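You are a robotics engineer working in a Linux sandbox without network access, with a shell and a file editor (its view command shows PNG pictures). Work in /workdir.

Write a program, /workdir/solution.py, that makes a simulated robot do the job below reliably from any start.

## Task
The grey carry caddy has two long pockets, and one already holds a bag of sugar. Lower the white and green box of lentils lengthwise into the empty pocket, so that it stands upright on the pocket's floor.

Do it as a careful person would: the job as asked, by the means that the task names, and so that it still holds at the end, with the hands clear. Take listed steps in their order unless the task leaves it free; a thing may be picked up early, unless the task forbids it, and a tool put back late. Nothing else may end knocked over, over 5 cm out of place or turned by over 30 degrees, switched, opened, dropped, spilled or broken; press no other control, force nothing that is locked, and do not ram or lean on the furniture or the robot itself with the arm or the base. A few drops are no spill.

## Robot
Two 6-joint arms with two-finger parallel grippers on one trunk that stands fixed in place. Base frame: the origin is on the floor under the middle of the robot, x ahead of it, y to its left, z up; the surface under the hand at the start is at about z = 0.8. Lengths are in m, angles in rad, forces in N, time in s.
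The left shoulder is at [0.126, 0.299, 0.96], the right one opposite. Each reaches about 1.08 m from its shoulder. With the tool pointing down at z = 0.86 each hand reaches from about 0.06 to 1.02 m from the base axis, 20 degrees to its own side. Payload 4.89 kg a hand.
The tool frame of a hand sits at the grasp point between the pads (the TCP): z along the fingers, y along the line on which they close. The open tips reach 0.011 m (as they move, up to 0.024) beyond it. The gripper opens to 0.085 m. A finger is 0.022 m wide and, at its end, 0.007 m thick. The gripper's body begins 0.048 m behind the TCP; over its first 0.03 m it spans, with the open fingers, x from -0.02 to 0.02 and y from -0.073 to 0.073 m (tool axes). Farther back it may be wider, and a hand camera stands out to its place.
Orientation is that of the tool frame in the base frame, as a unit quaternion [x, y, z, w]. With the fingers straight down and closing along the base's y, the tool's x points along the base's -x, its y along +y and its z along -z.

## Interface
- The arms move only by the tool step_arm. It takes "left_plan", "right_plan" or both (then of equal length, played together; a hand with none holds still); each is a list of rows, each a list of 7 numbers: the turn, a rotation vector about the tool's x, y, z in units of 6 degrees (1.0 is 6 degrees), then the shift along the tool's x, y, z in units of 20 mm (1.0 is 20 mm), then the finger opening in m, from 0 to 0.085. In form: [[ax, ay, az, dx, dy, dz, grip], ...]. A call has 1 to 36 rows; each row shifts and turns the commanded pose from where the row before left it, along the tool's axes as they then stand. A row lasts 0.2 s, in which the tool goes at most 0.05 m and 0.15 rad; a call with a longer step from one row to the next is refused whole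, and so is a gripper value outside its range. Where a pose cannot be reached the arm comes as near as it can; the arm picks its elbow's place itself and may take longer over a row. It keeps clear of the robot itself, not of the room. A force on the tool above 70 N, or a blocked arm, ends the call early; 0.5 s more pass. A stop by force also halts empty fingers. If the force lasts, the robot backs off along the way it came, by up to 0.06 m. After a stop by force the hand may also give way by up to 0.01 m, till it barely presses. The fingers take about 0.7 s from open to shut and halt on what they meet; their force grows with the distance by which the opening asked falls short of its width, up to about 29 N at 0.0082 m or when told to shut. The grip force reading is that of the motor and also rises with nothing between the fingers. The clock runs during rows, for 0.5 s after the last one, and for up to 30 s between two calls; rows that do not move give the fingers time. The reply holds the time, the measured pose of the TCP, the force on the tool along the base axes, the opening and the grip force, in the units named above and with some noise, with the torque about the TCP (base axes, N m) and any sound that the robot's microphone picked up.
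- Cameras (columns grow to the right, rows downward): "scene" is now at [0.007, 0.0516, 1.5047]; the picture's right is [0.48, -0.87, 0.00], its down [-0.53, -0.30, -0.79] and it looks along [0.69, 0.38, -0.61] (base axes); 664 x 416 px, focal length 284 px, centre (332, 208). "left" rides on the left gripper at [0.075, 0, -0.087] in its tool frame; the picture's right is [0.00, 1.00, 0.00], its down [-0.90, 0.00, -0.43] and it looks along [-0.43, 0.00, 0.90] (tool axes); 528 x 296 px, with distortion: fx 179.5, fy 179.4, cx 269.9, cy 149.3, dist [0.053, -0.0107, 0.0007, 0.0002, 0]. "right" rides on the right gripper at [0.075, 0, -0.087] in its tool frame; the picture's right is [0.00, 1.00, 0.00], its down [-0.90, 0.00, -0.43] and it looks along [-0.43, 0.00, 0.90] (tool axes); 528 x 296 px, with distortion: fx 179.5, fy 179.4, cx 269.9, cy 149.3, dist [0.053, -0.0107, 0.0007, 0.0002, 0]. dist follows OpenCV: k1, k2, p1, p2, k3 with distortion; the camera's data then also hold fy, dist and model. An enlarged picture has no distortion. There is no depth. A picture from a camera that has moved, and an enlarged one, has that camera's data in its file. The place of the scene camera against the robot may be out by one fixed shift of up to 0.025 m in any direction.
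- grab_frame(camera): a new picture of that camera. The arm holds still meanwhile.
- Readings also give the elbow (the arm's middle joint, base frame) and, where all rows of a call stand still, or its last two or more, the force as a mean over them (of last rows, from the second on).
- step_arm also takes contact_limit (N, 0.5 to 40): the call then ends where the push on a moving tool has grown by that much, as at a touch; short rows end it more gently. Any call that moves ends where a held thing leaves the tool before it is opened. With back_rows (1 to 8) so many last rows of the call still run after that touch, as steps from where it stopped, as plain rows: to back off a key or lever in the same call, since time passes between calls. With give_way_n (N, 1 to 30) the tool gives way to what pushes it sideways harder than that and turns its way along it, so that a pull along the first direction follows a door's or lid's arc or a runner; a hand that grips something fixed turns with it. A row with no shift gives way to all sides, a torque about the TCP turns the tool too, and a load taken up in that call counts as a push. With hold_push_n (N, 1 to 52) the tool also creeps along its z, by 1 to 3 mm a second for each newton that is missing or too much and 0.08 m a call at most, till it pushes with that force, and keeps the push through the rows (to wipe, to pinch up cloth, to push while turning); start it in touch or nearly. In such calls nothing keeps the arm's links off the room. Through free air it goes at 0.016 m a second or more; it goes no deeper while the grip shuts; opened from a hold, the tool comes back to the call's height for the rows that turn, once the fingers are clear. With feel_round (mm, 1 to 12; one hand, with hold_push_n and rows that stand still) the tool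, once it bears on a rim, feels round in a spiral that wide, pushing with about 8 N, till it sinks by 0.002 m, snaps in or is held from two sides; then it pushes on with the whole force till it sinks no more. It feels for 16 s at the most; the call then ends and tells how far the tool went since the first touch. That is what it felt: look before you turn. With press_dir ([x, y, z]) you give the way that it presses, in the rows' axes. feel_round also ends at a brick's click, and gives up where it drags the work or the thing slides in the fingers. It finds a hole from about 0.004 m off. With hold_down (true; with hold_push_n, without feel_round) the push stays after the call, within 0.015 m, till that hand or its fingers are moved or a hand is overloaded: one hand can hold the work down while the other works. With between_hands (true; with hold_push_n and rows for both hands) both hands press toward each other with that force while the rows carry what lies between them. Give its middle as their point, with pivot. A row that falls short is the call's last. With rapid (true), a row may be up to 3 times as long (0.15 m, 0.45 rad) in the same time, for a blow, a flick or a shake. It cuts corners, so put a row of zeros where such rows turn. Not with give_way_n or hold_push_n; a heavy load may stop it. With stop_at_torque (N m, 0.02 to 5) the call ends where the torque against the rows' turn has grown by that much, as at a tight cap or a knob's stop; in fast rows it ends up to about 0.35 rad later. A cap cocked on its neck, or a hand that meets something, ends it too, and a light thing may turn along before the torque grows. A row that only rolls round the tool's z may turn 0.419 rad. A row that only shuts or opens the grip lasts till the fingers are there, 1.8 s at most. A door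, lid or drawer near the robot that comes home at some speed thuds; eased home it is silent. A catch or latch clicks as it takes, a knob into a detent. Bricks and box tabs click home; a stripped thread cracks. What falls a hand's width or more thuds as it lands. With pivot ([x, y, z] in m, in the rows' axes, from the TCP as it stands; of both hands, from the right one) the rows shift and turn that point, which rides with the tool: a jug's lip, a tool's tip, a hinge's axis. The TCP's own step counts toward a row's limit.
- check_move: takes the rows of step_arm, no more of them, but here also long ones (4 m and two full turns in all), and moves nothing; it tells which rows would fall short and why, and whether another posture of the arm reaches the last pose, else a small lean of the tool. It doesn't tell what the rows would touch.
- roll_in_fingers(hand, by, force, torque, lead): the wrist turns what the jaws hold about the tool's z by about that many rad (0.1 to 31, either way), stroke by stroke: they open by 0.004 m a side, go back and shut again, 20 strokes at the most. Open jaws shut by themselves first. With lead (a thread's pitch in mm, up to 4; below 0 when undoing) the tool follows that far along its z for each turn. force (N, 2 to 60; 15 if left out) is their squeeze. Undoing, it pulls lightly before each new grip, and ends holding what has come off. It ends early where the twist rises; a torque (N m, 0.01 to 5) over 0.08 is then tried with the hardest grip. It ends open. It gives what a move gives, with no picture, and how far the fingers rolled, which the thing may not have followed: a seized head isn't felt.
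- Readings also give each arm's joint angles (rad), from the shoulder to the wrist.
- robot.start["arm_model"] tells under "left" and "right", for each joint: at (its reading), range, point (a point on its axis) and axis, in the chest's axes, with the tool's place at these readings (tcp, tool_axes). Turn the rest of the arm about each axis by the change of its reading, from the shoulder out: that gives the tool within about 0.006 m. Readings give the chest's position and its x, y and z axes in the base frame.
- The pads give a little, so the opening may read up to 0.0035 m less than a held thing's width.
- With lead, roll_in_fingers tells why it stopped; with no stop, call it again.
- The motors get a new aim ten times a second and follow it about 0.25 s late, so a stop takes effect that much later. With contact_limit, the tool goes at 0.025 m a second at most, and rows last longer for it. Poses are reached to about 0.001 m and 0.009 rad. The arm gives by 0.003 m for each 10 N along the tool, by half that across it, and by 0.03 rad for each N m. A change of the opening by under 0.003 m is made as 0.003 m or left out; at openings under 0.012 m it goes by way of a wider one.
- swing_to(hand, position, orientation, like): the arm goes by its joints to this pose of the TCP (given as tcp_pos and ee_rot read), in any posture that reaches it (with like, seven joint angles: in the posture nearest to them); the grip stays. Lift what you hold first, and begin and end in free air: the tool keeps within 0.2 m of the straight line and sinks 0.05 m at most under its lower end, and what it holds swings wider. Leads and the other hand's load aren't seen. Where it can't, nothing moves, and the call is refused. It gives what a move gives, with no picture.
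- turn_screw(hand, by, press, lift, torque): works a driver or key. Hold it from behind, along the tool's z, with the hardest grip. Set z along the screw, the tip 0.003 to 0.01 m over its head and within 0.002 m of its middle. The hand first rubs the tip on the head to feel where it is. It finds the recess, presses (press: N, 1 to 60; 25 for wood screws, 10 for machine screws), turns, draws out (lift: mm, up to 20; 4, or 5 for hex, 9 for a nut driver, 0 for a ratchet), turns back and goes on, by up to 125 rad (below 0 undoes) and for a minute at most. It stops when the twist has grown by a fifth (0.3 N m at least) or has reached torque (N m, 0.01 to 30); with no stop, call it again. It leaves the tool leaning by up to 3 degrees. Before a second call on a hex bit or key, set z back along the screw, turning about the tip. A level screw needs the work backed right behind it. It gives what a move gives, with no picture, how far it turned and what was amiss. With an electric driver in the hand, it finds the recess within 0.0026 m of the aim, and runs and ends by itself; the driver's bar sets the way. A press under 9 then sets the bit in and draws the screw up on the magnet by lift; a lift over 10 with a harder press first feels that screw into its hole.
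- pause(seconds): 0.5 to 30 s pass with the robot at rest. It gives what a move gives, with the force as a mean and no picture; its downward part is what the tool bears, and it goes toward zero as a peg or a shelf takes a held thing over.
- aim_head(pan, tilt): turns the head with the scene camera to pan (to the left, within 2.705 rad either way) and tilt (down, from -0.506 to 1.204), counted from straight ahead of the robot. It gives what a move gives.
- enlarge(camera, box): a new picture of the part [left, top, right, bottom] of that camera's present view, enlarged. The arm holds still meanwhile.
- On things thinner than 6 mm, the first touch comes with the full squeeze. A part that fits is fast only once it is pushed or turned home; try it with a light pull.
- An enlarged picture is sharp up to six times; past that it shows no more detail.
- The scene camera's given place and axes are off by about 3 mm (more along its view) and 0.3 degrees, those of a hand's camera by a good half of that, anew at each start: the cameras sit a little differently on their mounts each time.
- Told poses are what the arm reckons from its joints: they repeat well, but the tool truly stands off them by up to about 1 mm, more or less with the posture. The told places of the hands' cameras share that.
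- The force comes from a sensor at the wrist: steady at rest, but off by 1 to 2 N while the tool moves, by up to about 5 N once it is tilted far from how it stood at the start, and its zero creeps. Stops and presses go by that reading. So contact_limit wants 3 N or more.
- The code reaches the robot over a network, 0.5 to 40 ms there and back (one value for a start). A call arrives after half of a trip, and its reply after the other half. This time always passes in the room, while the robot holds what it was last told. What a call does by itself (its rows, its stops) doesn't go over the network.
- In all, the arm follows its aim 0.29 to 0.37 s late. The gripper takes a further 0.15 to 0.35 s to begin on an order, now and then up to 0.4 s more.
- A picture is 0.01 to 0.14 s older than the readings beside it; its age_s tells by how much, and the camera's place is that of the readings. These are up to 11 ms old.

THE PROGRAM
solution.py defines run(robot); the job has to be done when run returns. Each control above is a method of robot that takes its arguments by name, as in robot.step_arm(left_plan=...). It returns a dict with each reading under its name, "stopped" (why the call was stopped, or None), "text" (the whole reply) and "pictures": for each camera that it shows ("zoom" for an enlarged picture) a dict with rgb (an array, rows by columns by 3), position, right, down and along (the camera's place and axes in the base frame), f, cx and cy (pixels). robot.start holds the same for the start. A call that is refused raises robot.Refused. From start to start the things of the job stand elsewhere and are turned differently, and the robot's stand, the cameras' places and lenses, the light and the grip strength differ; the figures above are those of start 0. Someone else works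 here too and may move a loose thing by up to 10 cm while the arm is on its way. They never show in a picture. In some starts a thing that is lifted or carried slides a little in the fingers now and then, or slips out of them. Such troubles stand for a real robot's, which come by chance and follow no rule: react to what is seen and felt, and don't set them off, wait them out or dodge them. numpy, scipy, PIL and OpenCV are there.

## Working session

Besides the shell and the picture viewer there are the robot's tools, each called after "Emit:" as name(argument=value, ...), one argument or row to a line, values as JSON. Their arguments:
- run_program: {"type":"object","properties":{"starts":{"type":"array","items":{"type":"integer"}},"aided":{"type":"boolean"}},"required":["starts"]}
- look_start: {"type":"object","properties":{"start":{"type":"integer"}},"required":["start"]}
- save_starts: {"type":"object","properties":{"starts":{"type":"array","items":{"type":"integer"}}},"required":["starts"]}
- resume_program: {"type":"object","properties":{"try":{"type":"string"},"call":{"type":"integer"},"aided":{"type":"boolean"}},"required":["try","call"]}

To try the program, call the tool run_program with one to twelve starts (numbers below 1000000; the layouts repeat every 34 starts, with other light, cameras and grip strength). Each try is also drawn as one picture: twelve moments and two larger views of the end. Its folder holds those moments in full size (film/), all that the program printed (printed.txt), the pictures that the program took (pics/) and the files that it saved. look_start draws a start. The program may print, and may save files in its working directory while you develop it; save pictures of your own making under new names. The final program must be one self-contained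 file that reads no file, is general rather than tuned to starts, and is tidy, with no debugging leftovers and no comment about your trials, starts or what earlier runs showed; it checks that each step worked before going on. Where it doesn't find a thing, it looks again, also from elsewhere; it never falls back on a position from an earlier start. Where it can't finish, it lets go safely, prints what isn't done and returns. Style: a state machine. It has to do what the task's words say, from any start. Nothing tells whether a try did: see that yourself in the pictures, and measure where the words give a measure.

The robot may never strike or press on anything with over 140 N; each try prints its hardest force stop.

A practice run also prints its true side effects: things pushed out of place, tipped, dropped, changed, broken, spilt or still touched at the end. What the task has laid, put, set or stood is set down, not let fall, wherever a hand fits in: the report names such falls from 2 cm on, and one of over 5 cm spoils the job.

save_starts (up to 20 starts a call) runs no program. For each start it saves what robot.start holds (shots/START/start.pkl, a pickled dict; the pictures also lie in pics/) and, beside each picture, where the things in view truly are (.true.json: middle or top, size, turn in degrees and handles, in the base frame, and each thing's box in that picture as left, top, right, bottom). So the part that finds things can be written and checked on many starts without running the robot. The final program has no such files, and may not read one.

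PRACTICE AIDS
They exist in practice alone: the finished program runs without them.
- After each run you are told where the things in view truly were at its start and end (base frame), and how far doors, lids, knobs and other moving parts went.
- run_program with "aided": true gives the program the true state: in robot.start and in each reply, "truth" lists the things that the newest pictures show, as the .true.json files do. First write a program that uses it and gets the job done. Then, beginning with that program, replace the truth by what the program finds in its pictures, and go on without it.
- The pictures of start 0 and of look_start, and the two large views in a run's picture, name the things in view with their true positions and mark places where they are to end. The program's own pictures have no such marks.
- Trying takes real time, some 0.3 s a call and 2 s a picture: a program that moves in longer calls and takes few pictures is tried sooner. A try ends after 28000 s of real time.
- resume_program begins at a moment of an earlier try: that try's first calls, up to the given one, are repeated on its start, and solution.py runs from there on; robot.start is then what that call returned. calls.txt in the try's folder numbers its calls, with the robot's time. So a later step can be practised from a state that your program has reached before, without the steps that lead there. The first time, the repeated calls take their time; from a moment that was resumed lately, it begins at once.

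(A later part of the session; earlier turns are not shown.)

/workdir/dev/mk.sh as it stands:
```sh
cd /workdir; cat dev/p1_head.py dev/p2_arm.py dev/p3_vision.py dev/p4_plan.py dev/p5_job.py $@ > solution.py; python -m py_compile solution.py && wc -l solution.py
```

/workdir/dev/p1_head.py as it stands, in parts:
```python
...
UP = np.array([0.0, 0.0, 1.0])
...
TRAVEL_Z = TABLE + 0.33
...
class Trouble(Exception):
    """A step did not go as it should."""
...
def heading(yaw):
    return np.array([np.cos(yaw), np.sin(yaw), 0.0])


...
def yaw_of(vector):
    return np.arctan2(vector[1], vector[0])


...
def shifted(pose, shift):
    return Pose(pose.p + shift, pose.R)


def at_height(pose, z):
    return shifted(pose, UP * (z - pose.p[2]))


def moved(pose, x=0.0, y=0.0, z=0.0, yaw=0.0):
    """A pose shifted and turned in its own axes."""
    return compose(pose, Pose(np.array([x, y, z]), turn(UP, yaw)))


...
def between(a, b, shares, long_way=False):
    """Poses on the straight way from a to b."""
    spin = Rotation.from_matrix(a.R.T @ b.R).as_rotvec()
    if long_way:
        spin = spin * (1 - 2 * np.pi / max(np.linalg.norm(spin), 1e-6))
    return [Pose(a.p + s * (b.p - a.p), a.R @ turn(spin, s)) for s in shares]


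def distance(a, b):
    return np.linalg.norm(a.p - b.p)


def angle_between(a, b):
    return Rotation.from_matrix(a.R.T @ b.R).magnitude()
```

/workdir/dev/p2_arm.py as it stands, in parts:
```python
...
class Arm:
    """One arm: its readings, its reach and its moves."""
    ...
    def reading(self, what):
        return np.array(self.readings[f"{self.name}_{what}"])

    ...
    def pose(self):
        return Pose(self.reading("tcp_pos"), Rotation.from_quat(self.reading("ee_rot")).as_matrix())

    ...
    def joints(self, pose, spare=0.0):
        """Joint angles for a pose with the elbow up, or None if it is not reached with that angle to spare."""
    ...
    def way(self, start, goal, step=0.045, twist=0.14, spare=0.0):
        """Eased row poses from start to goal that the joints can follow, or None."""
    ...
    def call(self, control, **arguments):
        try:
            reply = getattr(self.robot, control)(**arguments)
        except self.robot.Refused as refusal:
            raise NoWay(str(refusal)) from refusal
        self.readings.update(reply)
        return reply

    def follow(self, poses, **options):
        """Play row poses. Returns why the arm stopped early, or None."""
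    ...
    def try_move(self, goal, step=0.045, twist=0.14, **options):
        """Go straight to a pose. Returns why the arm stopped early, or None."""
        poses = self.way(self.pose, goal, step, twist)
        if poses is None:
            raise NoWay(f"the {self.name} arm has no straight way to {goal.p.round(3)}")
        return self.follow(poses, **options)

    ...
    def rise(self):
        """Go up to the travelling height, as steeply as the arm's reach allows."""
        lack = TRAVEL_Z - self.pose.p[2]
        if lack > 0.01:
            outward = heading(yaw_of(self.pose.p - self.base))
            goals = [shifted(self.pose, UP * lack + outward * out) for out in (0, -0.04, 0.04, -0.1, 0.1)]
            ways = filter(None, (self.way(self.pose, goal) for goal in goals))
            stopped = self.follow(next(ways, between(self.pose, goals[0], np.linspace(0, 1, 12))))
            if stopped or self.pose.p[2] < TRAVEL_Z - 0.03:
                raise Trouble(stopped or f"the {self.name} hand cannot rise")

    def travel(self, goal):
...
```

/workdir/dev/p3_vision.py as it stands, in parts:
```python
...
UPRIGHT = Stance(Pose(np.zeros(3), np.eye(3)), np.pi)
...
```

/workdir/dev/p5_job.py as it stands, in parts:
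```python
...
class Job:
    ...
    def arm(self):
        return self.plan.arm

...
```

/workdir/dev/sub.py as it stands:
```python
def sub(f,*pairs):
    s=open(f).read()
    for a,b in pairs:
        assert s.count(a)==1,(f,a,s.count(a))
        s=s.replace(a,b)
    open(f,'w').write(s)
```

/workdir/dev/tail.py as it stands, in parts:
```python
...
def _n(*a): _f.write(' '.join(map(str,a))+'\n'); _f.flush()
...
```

```bash
cd /workdir; cat dev/p4_plan.py
```

```text
# ---------------------------------------------------------------- planning

LEANS = np.radians([50, 55, 45, 40, 30, 60])
CARRY_Z = RIM_Z + 0.04
WAIT_X = 0.27
FORK, FORK_DEPTH, FLAP_SLOPE = 0.052, 0.011, 0.12

# A plan takes the box to the pocket, or only turns, tips or drags it to make that possible.
# box: its pose, with x the way the hand leans. hold: the tool's pose on it. look: where the
# hand views it from. rest: where it may be left on the table. caddy: with x away from the hand.
PLACE, TURN, TIP, DRAG = range(4)
Plan = namedtuple("Plan", "task arm box hold look rest caddy", defaults=[None])


def corner_hold(lean):
    """The tool on an upper corner of the box, as deep as the knuckles allow."""
    inward = (GRIP_DEPTH - (BOX_TOP - GRIP_Z) * np.cos(lean)) / np.sin(lean)
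    return leaning(Pose(np.zeros(3), np.eye(3)), MOUTH_X - inward, GRIP_Z, lean)


def spot_in(caddy, empty):
    return moved(caddy, -SPOT_X, np.sign(caddy.R[:, 1] @ empty) * SPOT_Y, FLOOR_Z)


def way_in(caddy, empty):
    """The box's poses: before the pocket, turned aside so that the camera sees past it; over it; in it."""
    spot = spot_in(caddy, empty)
    over = shifted(spot, UP * (CARRY_Z - FLOOR_Z))
    return [moved(over, SPOT_X - WAIT_X, yaw=0.5 * np.sign(caddy.R[:, 1] @ empty)), over, spot]


def caddy_look(caddy):
    return leaning(caddy, 0.29, 0.42, 0.58)


def from_caddy(caddy, points):
    """The distances of points from the caddy's body and from its handle."""
    local = np.abs(placed(invert(caddy), points))
    return [np.linalg.norm(np.maximum(local - size, 0), axis=-1)
            for size in ((RIM_X, RIM_Y, RIM_Z), (0.14, HANDLE_Y, HANDLE_Z))]


def clears_caddy(caddy, tool):
    centres = [CAMERA, (0, 0.045, 0), (0, -0.045, 0), (0, 0.04, -0.06), (0, -0.04, -0.06), (0, 0, -0.16)]
    radii = (0.045, 0.025, 0.025, 0.045, 0.045, 0.07)
    return np.all(np.minimum(*from_caddy(caddy, placed(tool, centres))) > radii)


def carrying_height(caddy, box):
    """High enough for the rim, and for the handle too if the way to the caddy passes it."""
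    way = [pose.p for pose in between(box, moved(caddy, -WAIT_X), np.linspace(0, 1, 20))]
    return CARRY_Z if from_caddy(caddy, way)[1].min() > 0.07 else HANDLE_Z + 0.04


def look_before(arm, footprint, grasp, caddy):
    """A pose from which the hand sees the box and can go on to a grasp, or None."""
    ready = moved(grasp, z=-0.1)
    if not (clears_caddy(caddy, grasp) and clears_caddy(caddy, ready) and arm.can_follow([ready, grasp])):
        return None
    facing = Pose(footprint.p, turn(UP, yaw_of(-grasp.R[:, 0])))
    looks = [leaning(facing, back, 0.34, lean) for back, lean in ((0.073, 0.3), (0.0, 0.0), (0.16, 0.6), (-0.04, 0.0))]
    return next((look for look in looks if arm.can_follow([look, ready])), None)


def plans_to_place(arms, footprint, caddy, empty):
    """Every way to take the standing box straight to the pocket, each with its cost."""
    for arm, end, lean in product(arms, (caddy, reversed_end(caddy)), LEANS):
        hold = corner_hold(lean)
        route = [compose(pose, hold) for pose in way_in(end, empty)]
        if not arm.can_follow(route):
            continue
        for box in (footprint, reversed_end(footprint)):
            grasp = compose(box, hold)
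            look = look_before(arm, footprint, grasp, caddy)
            lifted = shifted(grasp, UP * carrying_height(end, box))
            if look and arm.can_follow([grasp, lifted, route[0]]):
                cost = len(arm.way(lifted, route[0], spare=0.1)) / 10 + 4 * abs(lean - LEANS[0])
                yield cost, Plan(PLACE, arm, box, hold, look, box, end)


def plans_to_turn(arms, footprint, stance, caddy, empty):
    """Ways to stand the box in its place, turned so that it can then go to the pocket."""
    standing = stance is UPRIGHT
    ends = [footprint, reversed_end(footprint)] if standing else [compose(footprint, stance.rest)]
    for yaw in (0, 0.6, -0.6, 1.2, -1.2)[standing:]:
        turned = moved(footprint, yaw=yaw)
        if not all(any(plans_to_place(arms, moved(turned, yaw=off), caddy, empty)) for off in (-0.1, 0.1)):
            continue
        for arm, box, lean in product(arms, ends, LEANS):
            hold = corner_hold(lean)
            rest = Pose(footprint.p, turn(UP, yaw + yaw_of(box.R[:, 1]) - np.pi / 2))
            grasp, down = compose(box, hold), compose(rest, hold)
            look = look_before(arm, footprint, grasp, caddy)
            route = [grasp, at_height(grasp, down.p[2] + 0.05), shifted(down, UP * 0.05), down, moved(down, z=-0.08)]
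            if look and clears_caddy(caddy, down) and arm.can_follow(route):
                yield abs(yaw) + 2 * abs(lean - 0.7), Plan(TURN, arm, box, hold, look, rest)


def fork_hold(slant, roll, aside):
    """The tool with one finger in the mouth and one outside the upper face, its middle aside from the lip."""
    axes = turn([1, 0, 0], -slant) * [-roll, roll, -1]
    return Pose(np.array([0, MOUTH_Y, BOX_TOP]) + axes @ [0, roll * aside, FORK_DEPTH], axes)


def tipped(box, angle):
    """The lying box with its mouth raised, turned about the edge of its foot."""
    edge, spin = np.array([0, -BOX_Y, 0]), turn([1, 0, 0], -angle)
    return compose(box, Pose(edge - spin @ edge, spin))


def way_up(box, hold, rest):
    """Tool poses that raise the lying box: hooked on the lower finger, then pinched by its wall.

    Pinched, it hangs just clear of the table and ends upright over its place of rest.
    """
    slant, roll = np.arcsin(-hold.R[1, 2]), np.sign(hold.R[1, 1])
    hooked = [compose(tipped(box, angle), fork_hold(slant - angle, roll, FORK / 2))
              for angle in np.linspace(0, slant, 12)]
    pinched = [shifted(compose(pose, fork_hold(-FLAP_SLOPE, roll, 0)), UP * 0.015)
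               for pose in between(tipped(box, slant + FLAP_SLOPE), rest, np.linspace(0, 1, 12))]
    return hooked, pinched


def crowding(table, footprint):
    """The cost of the things that stand before the lying box's mouth, where the hand must go."""
    room = block(np.arange(-0.32, -0.11, 0.02), np.linspace(-0.1, 0.1, 11), [0])
    return 20 * table.shares(placed(footprint, room))[1]


def plans_to_tip(arms, footprint, caddy, table):
    """Ways to raise a box that lies on a broad face, where it is too wide for the fingers."""
    box, rest = compose(footprint, ON_ITS_BACK.rest), moved(footprint, yaw=-np.pi / 2)
    for arm, roll, slant in product(arms, (-1, 1), np.radians([40, 45, 35, 30, 50])):
        hold = fork_hold(slant, roll, FORK / 2 - 0.006)
        hooked, pinched = way_up(box, hold, rest)
        look = look_before(arm, footprint, hooked[0], caddy)
        route = hooked[::11] + pinched[::11] + [moved(pinched[-1], z=-0.07)]
        if look and all(clears_caddy(caddy, pose) for pose in route) and arm.can_follow(route):
            yield 4 * abs(slant - 0.7) + crowding(table, footprint), Plan(TIP, arm, box, hold, look, rest)


def plans_to_drag(arms, footprint, caddy, table):
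    """Ways to draw a lying box over bare table to the best place for raising it."""
    area = block(np.linspace(-0.095, 0.095, 11), np.linspace(-0.065, 0.065, 8), [0])
    goals = []
    for shift in block(np.linspace(-0.3, 0.3, 21), np.linspace(-0.3, 0.3, 21), [0]):
        swept = np.vstack([area + share * shift for share in (0.25, 0.5, 0.75, 1)])
        if np.linalg.norm(shift) > 0.05 and table.shares(placed(footprint, swept))[0] > 0.98:
            goal = moved(footprint, *shift)
            cramped = 1 - table.shares(placed(goal, area * (1.6, 2.2, 1)))[0]
            goals.append((1.5 + 3 * np.linalg.norm(shift) + 10 * cramped + crowding(table, goal), goal))
    for cost, goal in sorted(goals, key=lambda rated: rated[0]):
        if all(any(plans_to_tip(arms, moved(goal, yaw=off), caddy, table)) for off in (-0.15, 0.15)):
            break
    else:
        return
    box = compose(footprint, ON_ITS_BACK.rest)
    for arm, yaw in product(arms, np.arange(4) * np.pi / 2):
        start, end = (leaning(moved(place, yaw=yaw), 0, 2 * BOX_Y + 0.025, 0) for place in (footprint, goal))
        look = look_before(arm, footprint, start, caddy)
        if look and clears_caddy(caddy, end) and arm.can_follow([start, end]):
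            yield cost, Plan(DRAG, arm, box, compose(invert(box), start), look, goal)
```

```bash
cd /workdir; cat dev/p5_job.py; cat dev/tail.py; cat dev/x3.py
```

```text
# ----------------------------------------------------------------- the job

# Where the hands survey the table from: ahead, aside and their lean.
LOOKOUTS = ((0.47, 0.33, 0.15), (0.40, 0.22, 0.1), (0.50, 0.20, 0.35), (0.42, 0.48, 0.25))
MOST_SETBACKS, MOST_STEPS = 24, 300


class Job:
    """The state machine. Each state does one step, checks it and returns the next state."""

    def __init__(self, robot):
        readings = dict(robot.start)
        self.arms = [Arm(robot, name, readings) for name in ("left", "right")]
        self.table = self.caddy = self.empty = self.footprint = self.stance = None
        self.plan = self.sight = self.hold = self.label = None
        self.surveys = self.setbacks = 0
        self.confirmed = False
        self.blocked = []

    @property
    def arm(self):
        return self.plan.arm

    # Looking and planning.

    def survey(self):
        """Find caddy and box from above. Until the box is confirmed, each survey looks from elsewhere."""
        if self.surveys == 2 * len(LOOKOUTS):
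            return self.give_up
        ahead, aside, lean = LOOKOUTS[self.surveys % len(LOOKOUTS)]
        self.surveys += 1
        for arm in sorted(self.arms, key=lambda arm: arm.side * arm.pose.p[1]):
            arm.travel(leaning(TABLE_FRAME, -ahead, 0.55, lean, arm.side * aside))
        views = [arm.view() for arm in self.arms]
        known = self.caddy is not None
        if not known:
            caddy = search(CADDY, UPRIGHT, views, (0.3, -0.9), (1.2, 1.0))
            if caddy.score < 0.36:
                raise Trouble("the caddy is not seen")
            self.caddy = caddy.pose
        box, self.stance = max(((search(BOX, stance, views, (0.22, -0.8), (1.05, 0.9)), stance)
                                for stance in (UPRIGHT, ON_ITS_BACK, ON_ITS_SIDE)), key=lambda found: found[0].score)
        on_table = box.score > 0.42 and from_caddy(self.caddy, box.pose.p)[0] > 0
        self.footprint = box.pose if on_table else None
        self.table = TableMap(views, box.pose)
        return self.choose if known else self.inspect

    def inspect(self):
        """Confirm the caddy from close by, and tell the empty pocket from the one with the sugar."""
        view = self.look_into_caddy()
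        if self.empty is None:
            self.empty = empty_side(view, self.caddy)
        if self.empty is None:
            self.lose_caddy("its pockets cannot be told apart")
        return self.choose

    def choose(self):
        """Pick arm and grasp: straight to the pocket if that can be done, else stand or turn the box first."""
        if self.caddy is None:
            return self.survey
        if self.footprint is None:
            return self.verify
        scene = (self.caddy, self.empty)
        plans = []
        if self.stance is UPRIGHT:
            plans = list(plans_to_place(self.arms, self.footprint, *scene))
        if self.stance is ON_ITS_BACK:
            plans = [rated for planner in (plans_to_tip, plans_to_drag)
                     for rated in planner(self.arms, self.footprint, self.caddy, self.table)]
        else:
            plans = plans or list(plans_to_turn(self.arms, self.footprint, self.stance, *scene))
        if not plans:
            raise Trouble("no arm can take the box to the pocket")
        self.plan = min(plans, key=lambda rated: rated[0] + 3 * self.times_blocked(rated[1]))[1]
        self.confirmed = False
        return self.aim

    def aim(self):
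        """Measure the box from close above."""
        self.make_room(self.arm)
        self.arm.travel(self.plan.look)
        self.sight = self.arm.view()
        fit = search_near(BOX, self.stance, [self.sight], self.footprint)
        if fit.score < 0.3:
            raise Trouble("the box is no longer where it was")
        self.surveys = 0
        before, self.footprint = self.footprint, fit.pose
        if distance(before, fit.pose) > 0.015 or angle_between(before, fit.pose) > 0.12:
            return self.choose
        change = compose(fit.pose, invert(before))
        self.plan = self.plan._replace(box=compose(change, self.plan.box), rest=compose(change, self.plan.rest))
        return self.approach

    # Taking the box.

    def approach(self):
        """Bring the open fingers round the box, after a last look that it is still there."""
        self.arm.move(moved(compose(self.plan.box, self.plan.hold), z=-0.1))
        view = self.arm.view()
        if not self.confirmed and not still_at(self.stance, view, self.footprint):
            self.confirmed = True
            return self.aim
        self.plan = self.plan._replace(box=as_it_rests([self.sight, view], self.plan.box))
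        grasp = compose(self.plan.box, self.plan.hold)
        if distance(self.arm.pose, moved(grasp, z=-0.1)) > 0.003:
            self.arm.move(moved(grasp, z=-0.1))
        if self.plan.task == TIP:
            self.arm.set_grip(FORK)
        if self.arm.try_move(grasp, step=0.02, contact_limit=6):
            self.arm.move(moved(grasp, z=-0.1))
            raise NoWay("the hand met something on its way to the box")
        return {TIP: self.tip_up, DRAG: self.drag}.get(self.plan.task, self.grasp)

    def grasp(self):
        """Close on the box. A reading that is too wide means the knuckles have its corner."""
        for _ in range(3):
            self.hold = compose(invert(self.plan.box), self.arm.pose)
            self.arm.set_grip(SHUT)
            if abs(self.arm.opening - HELD_WIDTH) < 0.002:
                self.label = Label(self.arm.view(), self.arm.pose, self.hold)
                return self.lift
            too_wide = self.arm.opening > HELD_WIDTH
            self.arm.set_grip(OPEN)
            if not too_wide:
                break
            self.arm.move(moved(self.arm.pose, z=-0.005))
        self.arm.move(moved(self.arm.pose, z=-0.09))
        raise Trouble("the fingers did not close on the box's faces")

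    def lift(self):
        if self.plan.task == TURN:
            self.arm.move(at_height(self.arm.pose, compose(self.plan.rest, self.hold).p[2] + 0.05), step=0.02)
            self.check_hold(self.arm.view())
            return self.set_down
        self.arm.move(shifted(self.arm.pose, UP * carrying_height(self.plan.caddy, self.plan.box)), step=0.02)
        self.check_hold(self.arm.view())
        return self.carry

    # Putting it into the pocket.

    def carry(self):
        """Take the box to the caddy's end and measure the caddy anew from there."""
        caddy = self.plan.caddy
        waiting = compose(way_in(caddy, self.empty)[0], self.hold)
        self.arm.move(at_height(waiting, max(waiting.p[2], self.arm.pose.p[2])), step=0.03, twist=0.1)
        view = self.arm.view()
        self.check_hold(view)
        view.cover(placed(compose(self.arm.pose, invert(self.hold)), block((-0.06, 0.06), (-0.027, 0.027), (0, 0.175))))
        fit = search_near(CADDY, UPRIGHT, [view], caddy)
        in_place = distance(caddy, fit.pose) < 0.015 and angle_between(caddy, fit.pose) < 0.1
        if fit.score < (0.25 if in_place else 0.32):
            self.lose_caddy()
        self.caddy, self.plan = fit.pose, self.plan._replace(caddy=fit.pose)
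        return self.lower if in_place else self.carry

    def lower(self):
        """Bring the box over the pocket and lower it until it bears on the floor."""
        _, over, spot = way_in(self.plan.caddy, self.empty)
        if not self.arm.can_follow([compose(over, self.hold), compose(spot, self.hold)], spare=0.0):
            raise NoWay("the pocket is out of reach with this grasp")
        self.arm.move(compose(over, self.hold), step=0.02)
        self.hold = self.present_hold(self.arm.view()) or self.hold
        height = self.touch_down(spot)
        if height < 0.008 or height < self.further_slide() + 0.012:
            self.let_go()
            return self.verify
        self.note("the box met something above the pocket's floor")
        self.leave_caddy()
        return self.carry

    def verify(self):
        """Look whether the box stands lengthwise in the pocket, with its top at the right height."""
        view = self.look_into_caddy()
        pocket = moved(self.caddy, y=np.sign(self.caddy.R[:, 1] @ self.empty) * SPOT_Y)
        fit = search_near(BOX_OVER_RIM, UPRIGHT, [view], pocket, height=TABLE + FLOOR_Z)
        along, across, _ = placed(invert(pocket), fit.pose.p)
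        if fit.score < 0.26 or abs(along) > 0.115 or abs(across) > 0.04 or angle_between(fit.pose, pocket) > 0.5:
            raise Trouble("the box is not seen standing in the pocket")
        print("The box of lentils stands in the pocket.")
        return None

    # Detours.

    def set_down(self):
        """Stand the held box on the table and let go, to take it anew."""
        self.leave_caddy()
        down = compose(self.plan.rest, self.hold)
        self.arm.move(at_height(down, max(self.arm.pose.p[2], down.p[2])), step=0.02, twist=0.1)
        self.touch_down(self.plan.rest)
        self.let_go()
        self.footprint, self.stance = self.plan.rest, UPRIGHT
        return self.choose

    def set_down_here(self):
        """Lower the held box onto whatever is under it, and let go."""
        self.touch_down(at_height(compose(self.arm.pose, invert(self.hold)), TABLE))
        self.let_go()

    def tip_up(self):
        """Raise the lying box by the wall of its mouth and stand it on its foot."""
        hooked, pinched = way_up(self.plan.box, self.plan.hold, self.plan.rest)
        stopped = self.arm.follow(hooked)
        if not stopped:
            self.arm.set_grip(SHUT)
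            stopped = self.arm.follow(pinched)
        if not stopped:
            self.arm.follow(between(pinched[-1], shifted(pinched[-1], -UP * 0.03), (0.3, 0.7, 1)), contact_limit=4)
        self.arm.set_grip(max(self.arm.grip, 0.022))
        self.arm.move(moved(self.arm.pose, z=-0.07), step=0.01)
        if stopped:
            raise Trouble(stopped)
        return self.clear_hands

    def drag(self):
        """Press the fingertips on the lying box and draw it along the table."""
        if not self.arm.try_move(moved(self.arm.pose, z=0.03), step=0.01, contact_limit=4):
            raise Trouble("the fingers did not find the box")
        start = self.arm.pose
        end = shifted(start, self.plan.rest.p - self.footprint.p)
        stopped = self.arm.follow(between(start, end, np.linspace(0, 1, 25)), hold_push_n=12)
        self.arm.try_move(moved(self.arm.pose, z=-0.04), step=0.02)
        if stopped:
            raise NoWay(stopped)
        return self.clear_hands

    def recover(self, trouble):
        """Decide how to go on after a setback. A grasp that led nowhere is avoided from now on."""
        self.note(trouble)
        if self.plan and isinstance(trouble, NoWay):
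            self.blocked.append(self.plan)
        return self.set_down if self.is_holding() else self.clear_hands

    def clear_hands(self):
        for arm in self.arms:
            arm.rise()
            if arm.grip != OPEN:
                arm.set_grip(OPEN)
        return self.survey

    # Parts of several states.

    def note(self, trouble):
        self.setbacks += 1
        print(f"Setback: {trouble}.")

    def is_holding(self):
        """Whether the fingers, given time to finish closing, still have the box between them."""
        if self.plan is None or self.arm.grip != SHUT:
            return False
        self.arm.call("pause", seconds=0.6)
        return self.arm.opening > 0.02

    def lose_caddy(self, why="it is not where it was"):
        self.caddy = None
        raise Trouble(f"the caddy must be sought again, as {why}")

    def times_blocked(self, plan):
        return sum((other.task, other.arm) == (plan.task, plan.arm) and distance(other.box, plan.box) < 0.03
                   and angle_between(other.box, plan.box) < 0.3 for other in self.blocked)

    def make_room(self, working):
        for arm in self.arms:
            aside = leaning(moved(TABLE_FRAME, 0.24, arm.side * 0.66, yaw=arm.side * 0.8), 0, 0.55, 0.1)
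            if arm is not working and distance(arm.pose, aside) > 0.02:
                arm.travel(aside)

    def look_into_caddy(self):
        """View the caddy from one end, with the hand that best reaches its pockets, and measure it."""
        def reach(option):
            arm, end = option
            return sum(arm.joints(compose(spot_in(end, side * end.R[:, 1]), corner_hold(lean)), 0.1) is not None
                       for side in (-1, 1) for lean in LEANS) + 20 * (self.plan is not None and arm is self.arm)

        for _ in range(3):
            options = [(arm, end) for arm in self.arms for end in (self.caddy, reversed_end(self.caddy))
                       if arm.joints(caddy_look(end), 0.05) is not None]
            if not options:
                break
            arm, end = max(options, key=reach)
            self.make_room(arm)
            arm.travel(caddy_look(end))
            view = arm.view()
            fit = search_near(CADDY, UPRIGHT, [view], end)
            if fit.score < 0.36:
                break
            self.caddy = fit.pose
            if distance(fit.pose, end) < 0.03:
                return view
        self.lose_caddy()

    def present_hold(self, view):
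        """The tool's pose on the held box, or None if the box has slid beyond measuring."""
        return self.label.follow(view, self.arm.pose) if self.arm.opening > HELD_WIDTH - 0.002 else None

    def check_hold(self, view):
        """Allow for a little sliding in the fingers; refuse to go on after more."""
        hold = self.present_hold(view)
        if hold is None:
            raise Trouble("the box has slid out of its grasp")
        self.hold = hold
        if distance(hold, self.label.hold) > 0.016 or angle_between(hold, self.label.hold) > 0.22:
            raise Trouble("the box has slid too far in the fingers")

    def further_slide(self):
        """How far the box may have slid down since its hold was last measured."""
        hold = self.present_hold(self.arm.view())
        return LONGEST_SLIDE if hold is None else hold.p[2] - self.hold.p[2]

    def touch_down(self, place):
        """Lower the box onto a place until it bears. Returns how much higher than expected that was."""
        down = compose(place, self.hold)
        self.arm.move(at_height(down, self.arm.pose.p[2]), step=0.02)
        height = np.inf
        while self.arm.try_move(shifted(down, -UP * 0.012), step=0.02, contact_limit=4):
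            if not self.is_holding():
                raise Trouble("the box slipped from the fingers")
            before, height = height, self.arm.pose.p[2] - down.p[2]
            if height < 0.004 or before - height < 0.003:
                return height
        return self.arm.pose.p[2] - down.p[2]

    def let_go(self):
        self.arm.set_grip(HELD_WIDTH + 0.013)
        self.arm.move(moved(self.arm.pose, z=-0.08), step=0.02)
        self.arm.set_grip(OPEN)

    def leave_caddy(self):
        """Take the held box out from the caddy, high enough even if it hangs by its flaps."""
        box = compose(self.arm.pose, invert(self.hold))
        if self.plan.task == PLACE and from_caddy(self.plan.caddy, at_height(box, TABLE).p)[0] < 0.03:
            for pose in (box, moved(box, -WAIT_X - placed(invert(self.plan.caddy), box.p)[0])):
                self.arm.move(compose(at_height(pose, TABLE + CARRY_Z + LONGEST_SLIDE), self.hold), step=0.02)

    def give_up(self):
        """Put down what is held, and clear the hands."""
        print("Not done: the box of lentils is not standing in the caddy's empty pocket.")
        for holding, step in ((True, self.set_down), (True, self.set_down_here), (False, self.clear_hands)):
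            try:
                if self.is_holding() == holding:
                    step()
            except Trouble as trouble:
                print(f"Could not clear up: {trouble}.")


def run(robot):
    job = Job(robot)
    state = job.survey
    for _ in range(MOST_STEPS):
        try:
            state = state()
        except Trouble as trouble:
            state = partial(job.recover, trouble)
        if state is None:
            return
        if job.setbacks > MOST_SETBACKS:
            break
    job.give_up()

# ---- dev logging
import pickle, builtins, traceback, time
_f=open('notes.txt','w'); LOG=[]; _J=[None]; _tag=['']
def _n(*a): _f.write(' '.join(map(str,a))+'\n'); _f.flush()
def print(*a):
    _n('PRINT',*a)
    if not str(a[0]).startswith('Setback'): builtins.print(str(a[0])[:40])
def _p(p): return p and f"({p.p[0]:.4f},{p.p[1]:.4f},{p.p[2]:.4f},{np.degrees(yaw_of(p.R[:,1]))-90:.1f})"
def _wrapstate(name):
    f=getattr(Job,name)
    def g(self,*a):
        _J[0]=self;_tag[0]=name;r=self.arms[0].readings
        _n('>>',name,r['clock'],self.plan and f"{self.arm.name} op {self.arm.opening}")
        out=f(self,*a)
        if name=='choose': _n('   plan',self.arm.name,'lean',round(np.degrees(np.arccos(-self.plan.hold.R[2,2]))),_p(self.plan.box),'rest',_p(self.plan.rest),'caddy',_p(self.plan.caddy))
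        return out
    setattr(Job,name,g)
for _s in 'survey inspect choose aim approach grasp lift carry lower verify set_down clear_hands give_up leave_caddy let_go tip_up drag'.split():
    if hasattr(Job,_s): _wrapstate(_s)
_search=search
def search(thing,stance,*a,**k):
    f=_search(thing,stance,*a,**k)
    _n('   fit','caddy' if thing is CADDY else 'box' if thing is BOX else 'top','U' if stance is UPRIGHT else 'B' if stance is ON_ITS_BACK else 'S',_p(f.pose),round(f.score,2));return f
_follow=Label.follow
def _fo(self,view,tool):
    h=_follow(self,view,tool);_n('   slide',h and ((h.p-self.hold.p)*1000).round(1),h and round(np.degrees(angle_between(h,self.hold)),1));return h
Label.follow=_fo
_air=as_it_rests
def as_it_rests(v,b):
    r=_air(v,b)
    if r is not b: _n('   propped',((r.p-b.p)*1000).round(),round(np.degrees(angle_between(r,b))))
    return r
_td=Job.touch_down
def _t(self,p):
    h=_td(self,p);_n('   touch',round(h*1000,1))
    return h
Job.touch_down=_t
_call=Arm.call
def _c(self,control,**k):
    r=_call(self,control,**k)
    if r.get('stopped'): _n('   stopped',r['stopped'][:150])
    if control=='grab_frame':
        LOG.append(dict(tag=_tag[0],cam=self.name,pic=dict(r['pictures'][self.name]),truth={t['name']:t for t in r.get('truth',[])},tcp=tuple(self.pose),opening=self.opening))
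        for t in r.get('truth',[]):
            if t['name']=='lentils box': _n('   truth',t['centre'],t['yaw'],t['tilt'],t['foot_top_z'],'op',self.opening,'F',self.reading('force'),self.pose.p)
    return r
Arm.call=_c
_run=run
def run(robot):
    try: _run(robot)
    except Exception: _n(traceback.format_exc()); raise
    finally: pickle.dump(LOG,open('log.pkl','wb'))

# ---- dev harness: take the box, lay it down in a random way, then run the job afresh
import types
_job_run=run
def run(robot):
    rng=np.random.default_rng(int(abs(robot.start['left_tcp_pos'][0]*1e4+robot.start['pictures']['scene']['f']*1e3))%100000+SEED)
    job=Job(robot);state=job.survey
    def topple():
        a=job.arm;box=job.plan.box
        stand=way_in(job.plan.caddy,job.empty)[0]
        for _ in range(500):
            s=rng.uniform(*SHARE)
            here=at_height(between(box,stand,[s])[0],TABLE)
            kind=rng.choice(KINDS)
            if kind=='back': tilt=turn([1,0,0],rng.choice([-1,1])*.5);z=.02
            if kind=='side': tilt=turn([0,1,0],rng.choice([-1,1])*.95);z=.055
            if kind=='drop': tilt=turn([0,1,0],rng.uniform(0,.5))@turn([1,0,0],rng.normal()*.12);z=.16
            here=moved(here,yaw=rng.uniform(-1.5,1.5)*(kind!='drop'))
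            goal=Pose(here.p+UP*z,here.R@tilt)
            top=goal.p+.2*goal.R[:,2]*[1,1,0]/np.linalg.norm(goal.R[:2,2])
            loc=placed(invert(job.plan.caddy),top);side=np.sign(job.plan.caddy.R[:,1]@job.empty)
            if kind!='drop' and (loc[1]*side<-.1 or from_caddy(job.caddy,top)[0]<.02): continue
            hand=compose(goal,job.hold);up=shifted(a.pose,UP*.08);away=moved(hand,z=-.09)
            route=[a.pose,up,shifted(hand,UP*.04),hand,away]
            if a.can_follow(route,0.02) and all(clears_caddy(job.caddy,p) for p in route[1:]) and min(placed(hand,[CAMERA,(0,0,-.16)])[:,2])>TABLE+.08: break
        else: _n('NO SETUP');return None
        _n('SETUP',kind,round(s,2))
        for p in route[1:4]: a.move(p,step=.04)
        a.set_grip(OPEN);a.call('pause',seconds=1.0);a.try_move(away);a.rise()
        return 'done'
    for _ in range(60):
        try: state=topple() if state==job.lift else state()
        except Trouble as t: state=partial(job.recover,t)
        if state in (None,'done'): break
    if state is None: return
    _n('PRINT FRESH.. -----')
    class R:
        start=job.arms[0].readings
        def __getattr__(s,k): return getattr(robot,k)
    _job_run(R())
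```

```bash
cd /workdir; cat > /tmp/e1.py <<'EOF'
import sys
sys.path.insert(0,'dev')
from sub import sub
sub('dev/p5_job.py',
("arm.side * 0.66, yaw=arm.side * 0.8), 0, 0.55, 0.1)","arm.side * 0.76, yaw=arm.side * 0.8), 0, 0.66, 0.1)"),
("""        if distance(before, fit.pose) > 0.015 or angle_between(before, fit.pose) > 0.12:
            return self.choose
""","""        slack = 1 if self.stance is UPRIGHT else 2.5
        if distance(before, fit.pose) > 0.015 * slack or angle_between(before, fit.pose) > 0.12 * slack:
            return self.choose
"""))
sub('dev/p2_arm.py',
("""        lack = TRAVEL_Z - self.pose.p[2]
        if lack > 0.01:
            outward = heading(yaw_of(self.pose.p - self.base))
            goals = [shifted(self.pose, UP * lack + outward * out) for out in (0, -0.04, 0.04, -0.1, 0.1)]
            ways = filter(None, (self.way(self.pose, goal) for goal in goals))
            stopped = self.follow(next(ways, between(self.pose, goals[0], np.linspace(0, 1, 12))))
            if stopped or self.pose.p[2] < TRAVEL_Z - 0.03:
                raise Trouble(stopped or f"the {self.name} hand cannot rise")
""","""        for out in (0, -0.04, 0.04, -0.1, 0.15):
            if self.pose.p[2] > TRAVEL_Z - 0.01:
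                return
            goal = at_height(shifted(self.pose, out * heading(yaw_of(self.pose.p - self.base))), TRAVEL_Z)
            if self.joints(goal) is not None:
                stopped = self.follow(self.way(self.pose, goal) or between(self.pose, goal, np.linspace(0, 1, 12)))
                if stopped:
                    raise Trouble(stopped)
        if self.pose.p[2] < TRAVEL_Z - 0.03:
            raise Trouble(f"the {self.name} hand cannot rise")
"""))
sub('dev/tail.py',("if name=='choose': _n(","if name=='choose' and self.plan: _n("))
EOF
python /tmp/e1.py; ls runs | tail -12; cat dev/sum.py; cat dev/t3.py
```

```text
019_start8
020_start23
020_start57
021_start0
021_start1
021_start12
021_start20
021_start3
021_start4
021_start6
021_start8
022_start12
import sys,glob,re
for d in sorted(glob.glob(f'runs/{sys.argv[1]}_*')):
    out=[];t=0;t0=0;st=''
    for l in open(d+'/notes.txt'):
        w=l.split()
        if not w: continue
        if w[0]=='>>':
            st=w[1];t=float(w[2])
            if st=='lift':t0=t;out.append('L')
            if st in('drag','tip_up','set_down','give_up'):out.append(st)
            if st=='aim':out.append('a')
            if st=='survey':out.append('S')
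        elif w[0]=='plan':out.append(f'{w[1][0]}{w[3]}'+('T' if w[-1]=='None' else ''))
        elif w[0]=='PRINT':
            m=re.search(r'row (\d+).*left the',l)
            out.append(f'[slip {st} r{m[1]}]' if m else 'OK' if 'stands in' in l else f'[{st}: {l[15:60].strip()}]')
        elif w[0]=='slide' and w[-1]!='None' and float(w[-1])>2: out.append(f's{w[-1]}')
        elif w[0]=='foot': out.append('f'+w[1])
        elif w[0]=='propped': out.append('PROP'+w[-1])
        elif w[0]=='touch': out.append('t'+w[1])
        elif w[0]=='fit' and w[1]=='top': out.append('v'+w[-1])
        elif w[0]=='fit' and st=='carry': out.append('c'+w[-1])
    print(d[5:],' '.join(out))
from lib import *
n=sys.argv[1]
L=pickle.load(open(f'runs/{n}/log.pkl','rb'))
ims=[]
for l in L:
    if l['tag'] in sys.argv[2].split(','):
        im=l['pic']['rgb'][:,:,::-1].copy(); cv2.putText(im,l['tag'],(5,15),0,.5,(0,0,255),1); ims.append(im)
while len(ims)%3: ims.append(ims[0]*0)
cv2.imwrite('pics/a.png',np.vstack([np.hstack(ims[i:i+3]) for i in range(0,len(ims),3)]))
```

```bash
cd /workdir; d=$(ls -d runs/021*_1 2>/dev/null || ls -d runs/021* | head -3); echo $d; ls runs | grep 021; for x in runs/021*; do echo $x; grep -c '>> drag' $x/notes.txt; done
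```

```text
runs/021_start0 runs/021_start1 runs/021_start12
021_start0
021_start1
021_start12
021_start20
021_start3
021_start4
021_start6
021_start8
runs/021_start0
1
runs/021_start1
4
runs/021_start12
1
runs/021_start20
0
runs/021_start3
1
runs/021_start4
1
runs/021_start6
1
runs/021_start8
0
```

```bash
cd /workdir; sed -n '/FRESH/,$p' runs/021_start1/notes.txt | cut -c1-170 | head -120; grep -n -i 'hold_push\|12' runs/021_start1/calls.txt | cut -c1-200 | head -20
```

```text
PRINT FRESH.. -----
>> survey 44.6 None
   truth [0.533, -0.197, 0.824] 111.0 90 [0.8, 0.848] op 0.0852 F [-0.9  0.1  0. ] [0.4685 0.3287 1.3504]
   truth [0.533, -0.197, 0.824] 111.0 90 [0.8, 0.848] op 0.0852 F [-0.6 -0.4 -0.8] [ 0.4701 -0.3303  1.3501]
   fit caddy U (0.9080,0.1485,0.8000,45.2) 0.77
   fit box U (1.0648,-0.7898,0.8000,-237.2) 0.14
   fit box B (0.5315,-0.1997,0.8000,22.0) 1.18
   fit box S (0.5202,-0.1715,0.8000,23.7) 0.35
>> inspect 51.8 None
   truth [0.533, -0.197, 0.824] 111.0 90 [0.8, 0.848] op 0.0852 F [-2.7 -0.6  0. ] [ 0.7033 -0.0572  1.2193]
   fit caddy U (0.9110,0.1464,0.8000,44.6) 0.59
>> choose 62.1 None
   plan left lean 90 (0.6103,-0.1678,0.8225,-90.0) rest (0.5984,-0.2050,0.8000,22.0) caddy None
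>> aim 62.1 left op 0.0852
   truth [0.533, -0.197, 0.824] 111.0 90 [0.8, 0.848] op 0.0852 F [0.1 0.2 0.3] [ 0.4643 -0.2273  1.1397]
   fit box B (0.5297,-0.1975,0.8000,22.0) 0.61
>> approach 75.0 left op 0.0852
   truth [0.533, -0.197, 0.824] 111.0 90 [0.8, 0.848] op 0.0852 F [0.1 0.3 0.5] [ 0.5296 -0.1979  0.9699]
   fit box B (0.5295,-0.1980,0.8000,22.0) 0.53
   propped [ 0. -1.  7.] 1
>> drag 83.7 left op 0.0852
   stopped stopped in row 5 (left hand): the force on the tool changed by as much as was asked; the commanded pose now lies on the row's line, as far along as th
   stopped stopped in row 4 (left hand): the held thing left the tool; the commanded pose is now the measured one
>> clear_hands 92.3 left op 0.0852
>> survey 94.6 left op 0.0852
   truth [0.58, -0.202, 0.824] 110.0 90 [0.8, 0.848] op 0.0852 F [-0.1  0.   0.1] [0.4692 0.3297 1.3501]
   truth [0.58, -0.202, 0.824] 110.0 90 [0.8, 0.848] op 0.0852 F [-0.9 -1.   0.1] [ 0.4696 -0.3302  1.3505]
   fit box U (0.5783,-0.2077,0.8000,-250.8) 0.17
   fit box B (0.5791,-0.2050,0.8000,21.0) 1.19
   fit box S (0.5708,-0.1879,0.8000,11.2) 0.29
>> choose 101.2 left op 0.0852
   plan left lean 90 (0.6585,-0.1745,0.8225,-90.0) rest (0.6244,-0.1555,0.8000,21.0) caddy None
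>> aim 101.2 left op 0.0852
   truth [0.58, -0.202, 0.824] 110.0 90 [0.8, 0.848] op 0.0852 F [-0.1  0.9  0.4] [ 0.5113 -0.2308  1.1406]
   fit box B (0.5768,-0.2033,0.8000,20.6) 0.61
>> approach 111.8 left op 0.0852
   truth [0.58, -0.202, 0.824] 110.0 90 [0.8, 0.848] op 0.0852 F [ 0.3 -0.2  0.3] [ 0.5778 -0.2031  0.9698]
   fit box B (0.5816,-0.2020,0.8000,20.6) 0.55
   propped [-1. -0.  7.] 1
>> drag 120.6 left op 0.0852
   stopped stopped in row 5 (left hand): the force on the tool changed by as much as was asked; the commanded pose now lies on the row's line, as far along as th
>> clear_hands 129.5 left op 0.0852
>> survey 132.0 left op 0.0852
   truth [0.544, -0.155, 0.824] 109.0 90 [0.8, 0.848] op 0.0852 F [-0.3 -0.6 -0.1] [0.4722 0.3302 1.3512]
   truth [0.544, -0.155, 0.824] 109.0 90 [0.8, 0.848] op 0.0852 F [-0.3 -0.6 -0.7] [ 0.4691 -0.3295  1.3501]
   fit box U (1.0537,-0.7723,0.8000,-237.6) 0.13
   fit box B (0.5424,-0.1568,0.8000,19.2) 1.2
   fit box S (0.5316,-0.1454,0.8000,5.9) 0.28
>> choose 138.6 left op 0.0852
   plan left lean 90 (0.6227,-0.1289,0.8225,-90.0) rest (0.5905,-0.2036,0.8000,19.2) caddy None
>> aim 138.6 left op 0.0852
   truth [0.544, -0.155, 0.824] 109.0 90 [0.8, 0.848] op 0.0852 F [-0.1  0.3  0.2] [ 0.4741 -0.1799  1.1397]
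   fit box B (0.5404,-0.1562,0.8000,19.2) 0.6
>> approach 149.0 left op 0.0852
   truth [0.544, -0.155, 0.824] 109.0 90 [0.8, 0.848] op 0.0852 F [ 0.1 -0.1  0.3] [ 0.5411 -0.1565  0.97  ]
   fit box B (0.5452,-0.1544,0.8000,18.8) 0.56
   propped [ 0. -1.  8.] 2
>> drag 157.7 left op 0.0852
   stopped stopped in row 5 (left hand): the force on the tool changed by as much as was asked; the commanded pose now lies on the row's line, as far along as th
>> clear_hands 166.8 left op 0.0852
>> survey 169.1 left op 0.0852
   truth [0.563, -0.172, 0.824] 109.0 90 [0.8, 0.848] op 0.0852 F [ 0.2 -0.9  0.2] [0.4701 0.3298 1.3505]
   truth [0.563, -0.172, 0.824] 109.0 90 [0.8, 0.848] op 0.0852 F [-1.2 -0.2 -0.1] [ 0.4696 -0.3296  1.3504]
   fit box U (1.0732,-0.8027,0.8000,-237.2) 0.16
   fit box B (0.5626,-0.1735,0.8000,19.7) 1.18
   fit box S (0.5550,-0.1650,0.8000,7.7) 0.29
>> choose 175.7 left op 0.0852
   plan left lean 90 (0.6426,-0.1449,0.8225,-90.0) rest (0.6110,-0.2199,0.8000,19.7) caddy None
>> aim 175.7 left op 0.0852
   truth [0.563, -0.172, 0.824] 109.0 90 [0.8, 0.848] op 0.0852 F [-0.2  0.6 -0.3] [ 0.4921 -0.1981  1.1406]
   fit box B (0.5591,-0.1727,0.8000,19.7) 0.59
>> approach 186.1 left op 0.0852
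   truth [0.563, -0.172, 0.824] 109.0 90 [0.8, 0.848] op 0.0852 F [ 0.1 -0.2  0.3] [ 0.5589 -0.1727  0.97  ]
   fit box B (0.5595,-0.1721,0.8000,19.2) 0.55
   propped [ 1. -1.  8.] 2
>> drag 194.8 left op 0.0852
   stopped stopped in row 5 (left hand): the force on the tool changed by as much as was asked; the commanded pose now lies on the row's line, as far along as th
>> clear_hands 203.7 left op 0.0852
>> survey 206.0 left op 0.0852
   truth [0.588, -0.193, 0.824] 110.0 90 [0.8, 0.848] op 0.0852 F [-0.6 -0.6  0.2] [0.4702 0.3314 1.3479]
   truth [0.588, -0.193, 0.824] 110.0 90 [0.8, 0.848] op 0.0852 F [-0.8 -0.9 -0.4] [ 0.4697 -0.3301  1.3495]
   fit box U (1.0739,-0.8034,0.8000,-237.6) 0.17
   fit box B (0.5875,-0.1958,0.8000,20.6) 1.17
   fit box S (0.5778,-0.1799,0.8000,10.8) 0.28
>> choose 212.6 left op 0.0852
   plan right lean 50 (0.6671,-0.1659,0.8225,-90.0) rest (0.5875,-0.1958,0.8000,-69.4) caddy None
>> aim 212.6 right op 0.0852
   truth [0.588, -0.193, 0.824] 110.0 90 [0.8, 0.848] op 0.0852 F [-0.4 -1.8  0.1] [ 0.6131 -0.2646  1.1398]
   fit box B (0.5880,-0.1940,0.8000,19.7) 0.67
>> approach 223.0 right op 0.0852
   truth [0.588, -0.193, 0.824] 110.0 90 [0.8, 0.848] op 0.0852 F [-2.4  0.5 -1. ] [ 0.4687 -0.2366  0.9218]
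   fit box B (0.5870,-0.1947,0.8000,19.7) 0.64
>> tip_up 232.2 right op 0.0524
   stopped stopped in row 2 (right hand): the force on the tool changed by as much as was asked; the commanded pose now lies on the row's line, as far along as t
>> clear_hands 245.6 right op 0.0221
>> survey 249.3 right op 0.0852
   truth [0.589, -0.193, 0.885] 110.0 0 [0.8, 0.97] op 0.0852 F [-0.5  0.2  0.4] [0.4696 0.3299 1.35  ]
   truth [0.589, -0.193, 0.885] 110.0 0 [0.8, 0.97] op 0.0852 F [-0.5 -0.4 -1.2] [ 0.4706 -0.3305  1.3501]
   fit box U (0.5883,-0.1945,0.8000,-250.8) 0.99
   fit box B (1.0111,-0.5252,0.8000,-123.8) 0.26
   fit box S (0.5783,-0.1692,0.8000,-250.8) 0.34
>> choose 256.1 right op 0.0852
   plan right lean 50 (0.5883,-0.1945,0.8000,-70.8) rest (0.5883,-0.1945,0.8000,-70.8) caddy (0.9110,0.1464,0.8000,44.6)
>> aim 256.1 right op 0.0852
   truth [0.589, -0.193, 0.885] 110.0 0 [0.8, 0.97] op 0.0852 F [-0.5  0.  -0.7] [ 0.5638 -0.1252  1.1403]
   fit box U (0.5847,-0.1920,0.8000,-252.2) 0.57
>> approach 265.4 right op 0.0852
   truth [0.589, -0.193, 0.885] 110.0 0 [0.8, 0.97] op 0.0852 F [-0.4  1.8 -0.7] [ 0.5497 -0.0827  1.0035]
   fit box U (0.5863,-0.1912,0.8000,-251.3) 0.52
>> grasp 272.8 right op 0.0852
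   truth [0.586, -0.194, 0.885] 108.0 0 [0.8, 0.97] op 0.0473 F [ 0.6  2.  -0.7] [ 0.573  -0.1557  0.9389]
>> lift 275.2 right op 0.0473
   truth [0.585, -0.195, 1.044] 108.0 0 [0.959, 1.129] op 0.0473 F [ 0.   2.2 -4.8] [ 0.5725 -0.1569  1.0982]
   slide [0.  0.  0.3] 0.0
>> carry 278.0 right op 0.0473
   truth [0.771, -0.092, 1.044] -164.0 0 [0.959, 1.13] op 0.0473 F [-3.6  0.4 -4.5] [ 0.7314 -0.1029  1.0977]
   slide [ 1.   0.  -0.5] 0.3
   fit caddy U (0.9105,0.1418,0.8000,44.5) 0.37
>> lower 282.7 right op 0.0473
   truth [0.901, 0.034, 1.044] -135.0 0 [0.959, 1.129] op 0.0473 F [-2.6 -0.8 -3.5] [0.8724 0.0056 1.0976]
12:12 23.8 s step_arm
54:54 120.6 s step_arm
55:55 122.3 s step_arm
56:56 128.0 s step_arm
57:57 129.5 s step_arm
90:90 212.6 s step_arm
91:91 212.6 s grab_frame
92:92 212.6 s grab_frame
112:112 262.5 s step_arm
120:120 278.0 s step_arm
121:121 278.0 s grab_frame
122:122 282.7 s step_arm
123:123 282.7 s grab_frame
124:124 286.1 s step_arm
125:125 286.1 s grab_frame
126:126 287.8 s step_arm
127:127 294.9 s step_arm
128:128 296.0 s pause
129:129 297.5 s step_arm
```

```bash
cd /workdir; sed -n 44,75p runs/021_start1/calls.txt | cut -c1-100; cat dev/x4.py dev/x5.py | head -60
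```

```text
44 98.3 s step_arm
45 101.2 s step_arm
46 101.2 s grab_frame
47 101.3 s grab_frame
48 108.0 s step_arm
49 111.8 s step_arm
50 111.8 s grab_frame
51 114.1 s step_arm
52 114.1 s grab_frame
53 115.9 s step_arm
54 120.6 s step_arm
55 122.3 s step_arm
56 128.0 s step_arm
57 129.5 s step_arm
58 132.0 s step_arm
59 135.7 s step_arm
60 138.6 s step_arm
61 138.6 s grab_frame
62 138.6 s grab_frame
63 145.3 s step_arm
64 149.0 s step_arm
65 149.0 s grab_frame
66 151.3 s step_arm
67 151.3 s grab_frame
68 153.0 s step_arm
69 157.7 s step_arm
70 159.4 s step_arm
71 165.1 s step_arm
72 166.8 s step_arm
73 169.1 s step_arm
74 172.8 s step_arm
75 175.7 s step_arm

def run(robot):
    job=Job(robot);f=open('notes.txt','w')
    def tb():
        for t in a.readings['truth']:
            if t['name']=='lentils box': return t
    def rep(tag):
        t=tb();f.write(f"{tag} box {t['centre']} yaw {t['yaw']} tilt {t['tilt']} tcp {a.pose.p} toolyaw {np.degrees(yaw_of(a.pose.R[:,0])):.0f} F {a.reading('force')} T {a.reading('wrist_torque')}\n");f.flush()
    for a in job.arms: a.travel(leaning(TABLE_FRAME,-.47,.55,.15,a.side*.33))
    a=job.arms[1];job.make_room(a);a.call('grab_frame',camera='right')
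    t=tb();c=np.array([*t['centre'][:2],TABLE])
    fr=Pose(c,turn(UP,np.radians(t['yaw'])))
    for push in (8,20):
        a.travel(leaning(fr,0,.09,0));rep('above')
        a.try_move(leaning(fr,0,.04,0),step=.02,contact_limit=4);rep('touch')
        p=a.pose
        st=a.follow(between(p,Pose(p.p,turn(UP,.8)@p.R),np.linspace(0,1,12)),hold_push_n=push);rep(f'twist {push} {st}')
        p=a.pose
        st=a.follow(between(p,shifted(p,np.array([.05,0,0])),np.linspace(0,1,8)),hold_push_n=push);rep(f'drag {st}')
        a.rise();a.call('grab_frame',camera='right');t=tb();fr=Pose(np.array([*t['centre'][:2],TABLE]),turn(UP,np.radians(t['yaw'])))

def run(robot):
    import pickle
    f=open('notes.txt','w');r=dict(robot.start)
    f.write(str('arm_model' in r)+str({k:v for k,v in r.items() if 'joint' in k or 'elbow' in k or 'tcp' in k})+'\n')
    a=Arm(robot,'left',r)
    for s in ([0,0,.13],[0,.05,.13],[.04,0,.13],[0,.1,.13]):
        g=shifted(a.pose,np.array(s))
        f.write(f'{s} {a.joints(g)} '+robot.check_move(left_plan=a.rows(a.pose,[g]))['text'][:330]+'\n')
```

```bash
cd /workdir; cat > dev/x6.py <<'EOF'

def run(robot):
    f=open('notes.txt','w');r=dict(robot.start)
    a=Arm(robot,'left',r)
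    def rep(tag,st=None):
        a.call('grab_frame',camera='left')
        t=[t for t in a.readings['truth'] if t['name']=='lentils box'][0]
        f.write(f"{tag} {st} box {t['centre']} yaw {t['yaw']} tcp {a.pose.p} toolyaw {np.degrees(yaw_of(a.pose.R[:,0])):.0f} F {a.reading('force')}\n");f.flush()
    rep('touch')
    start=a.pose
    end=shifted(start,np.array([.045,.05,0]))
    st=a.follow(between(start,end,np.linspace(0,1,25)),hold_push_n=12)
    f.write(a.readings['text'][:600]+'\n')
    rep('dragged',st)
    st=a.try_move(moved(a.pose,z=-.04),step=.02);rep('up',st)
    a.rise();rep('risen')
EOF
sh dev/mk.sh dev/x6.py
```

```text
1196 solution.py
```

Emit:
resume_program(
  try="021_start1",
  call=55,
  aided=true,
)

```text
start 1: the program ran to its end; ended at 132 s after 7 calls; force stops 0; side effects: lentil box tipped; picture: runs/023_start1/film.png
truly, at the start (base frame, m): lentils box middle [0.578, -0.189, 0.885], turned 36.0 degrees; cereal bowl middle [0.644, -0.459, 0.834], turned -135.0 degrees; tumbler middle [0.506, -0.527, 0.846], turned -135.0 degrees; trivet middle [0.831, -0.279, 0.809], turned -135.0 degrees; kitchen timer dial middle [0.594, -0.622, 0.848], turned to 0.0 degrees (shut 0.0, open 355.0); lid middle [0.764, -0.622, 0.859], turned -45.0 degrees; kitchen timer middle [0.594, -0.622, 0.817], turned -135.0 degrees; bag of sugar middle [0.871, 0.19, 0.873], turned -135.0 degrees; food box middle [0.764, -0.622, 0.83], turned -45.0 degrees; sponge middle [0.863, -0.127, 0.816]; cutlery drawer middle [0.715, -0.149, 0.685], slid to 0.0 (shut 0.0, open 0.33); carry caddy middle [0.912, 0.149, 0.905], turned -135.0 degrees; pasta bowl middle [0.976, -0.467, 0.822], turned -135.0 degrees
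truly, at the end (base frame, m): lentils box middle [0.544, -0.155, 0.824], turned 109.0 degrees; caddy top [0.954, 0.107, 0.804], turned -135.0 degrees; sponge middle [0.863, -0.127, 0.816]; trivet middle [0.831, -0.279, 0.809], turned -135.0 degrees; cereal bowl middle [0.644, -0.459, 0.834], turned -135.0 degrees
truly, parts that move: kitchen timer dial turns from 0 (shut) to 355 (open) degrees: 0 at the start, 0 to 0 on the way, 0 at the end; cutlery drawer slides from 0 (shut) to 330 (open) mm: 0 at the start, 0 to 0 on the way, 0 at the end
```

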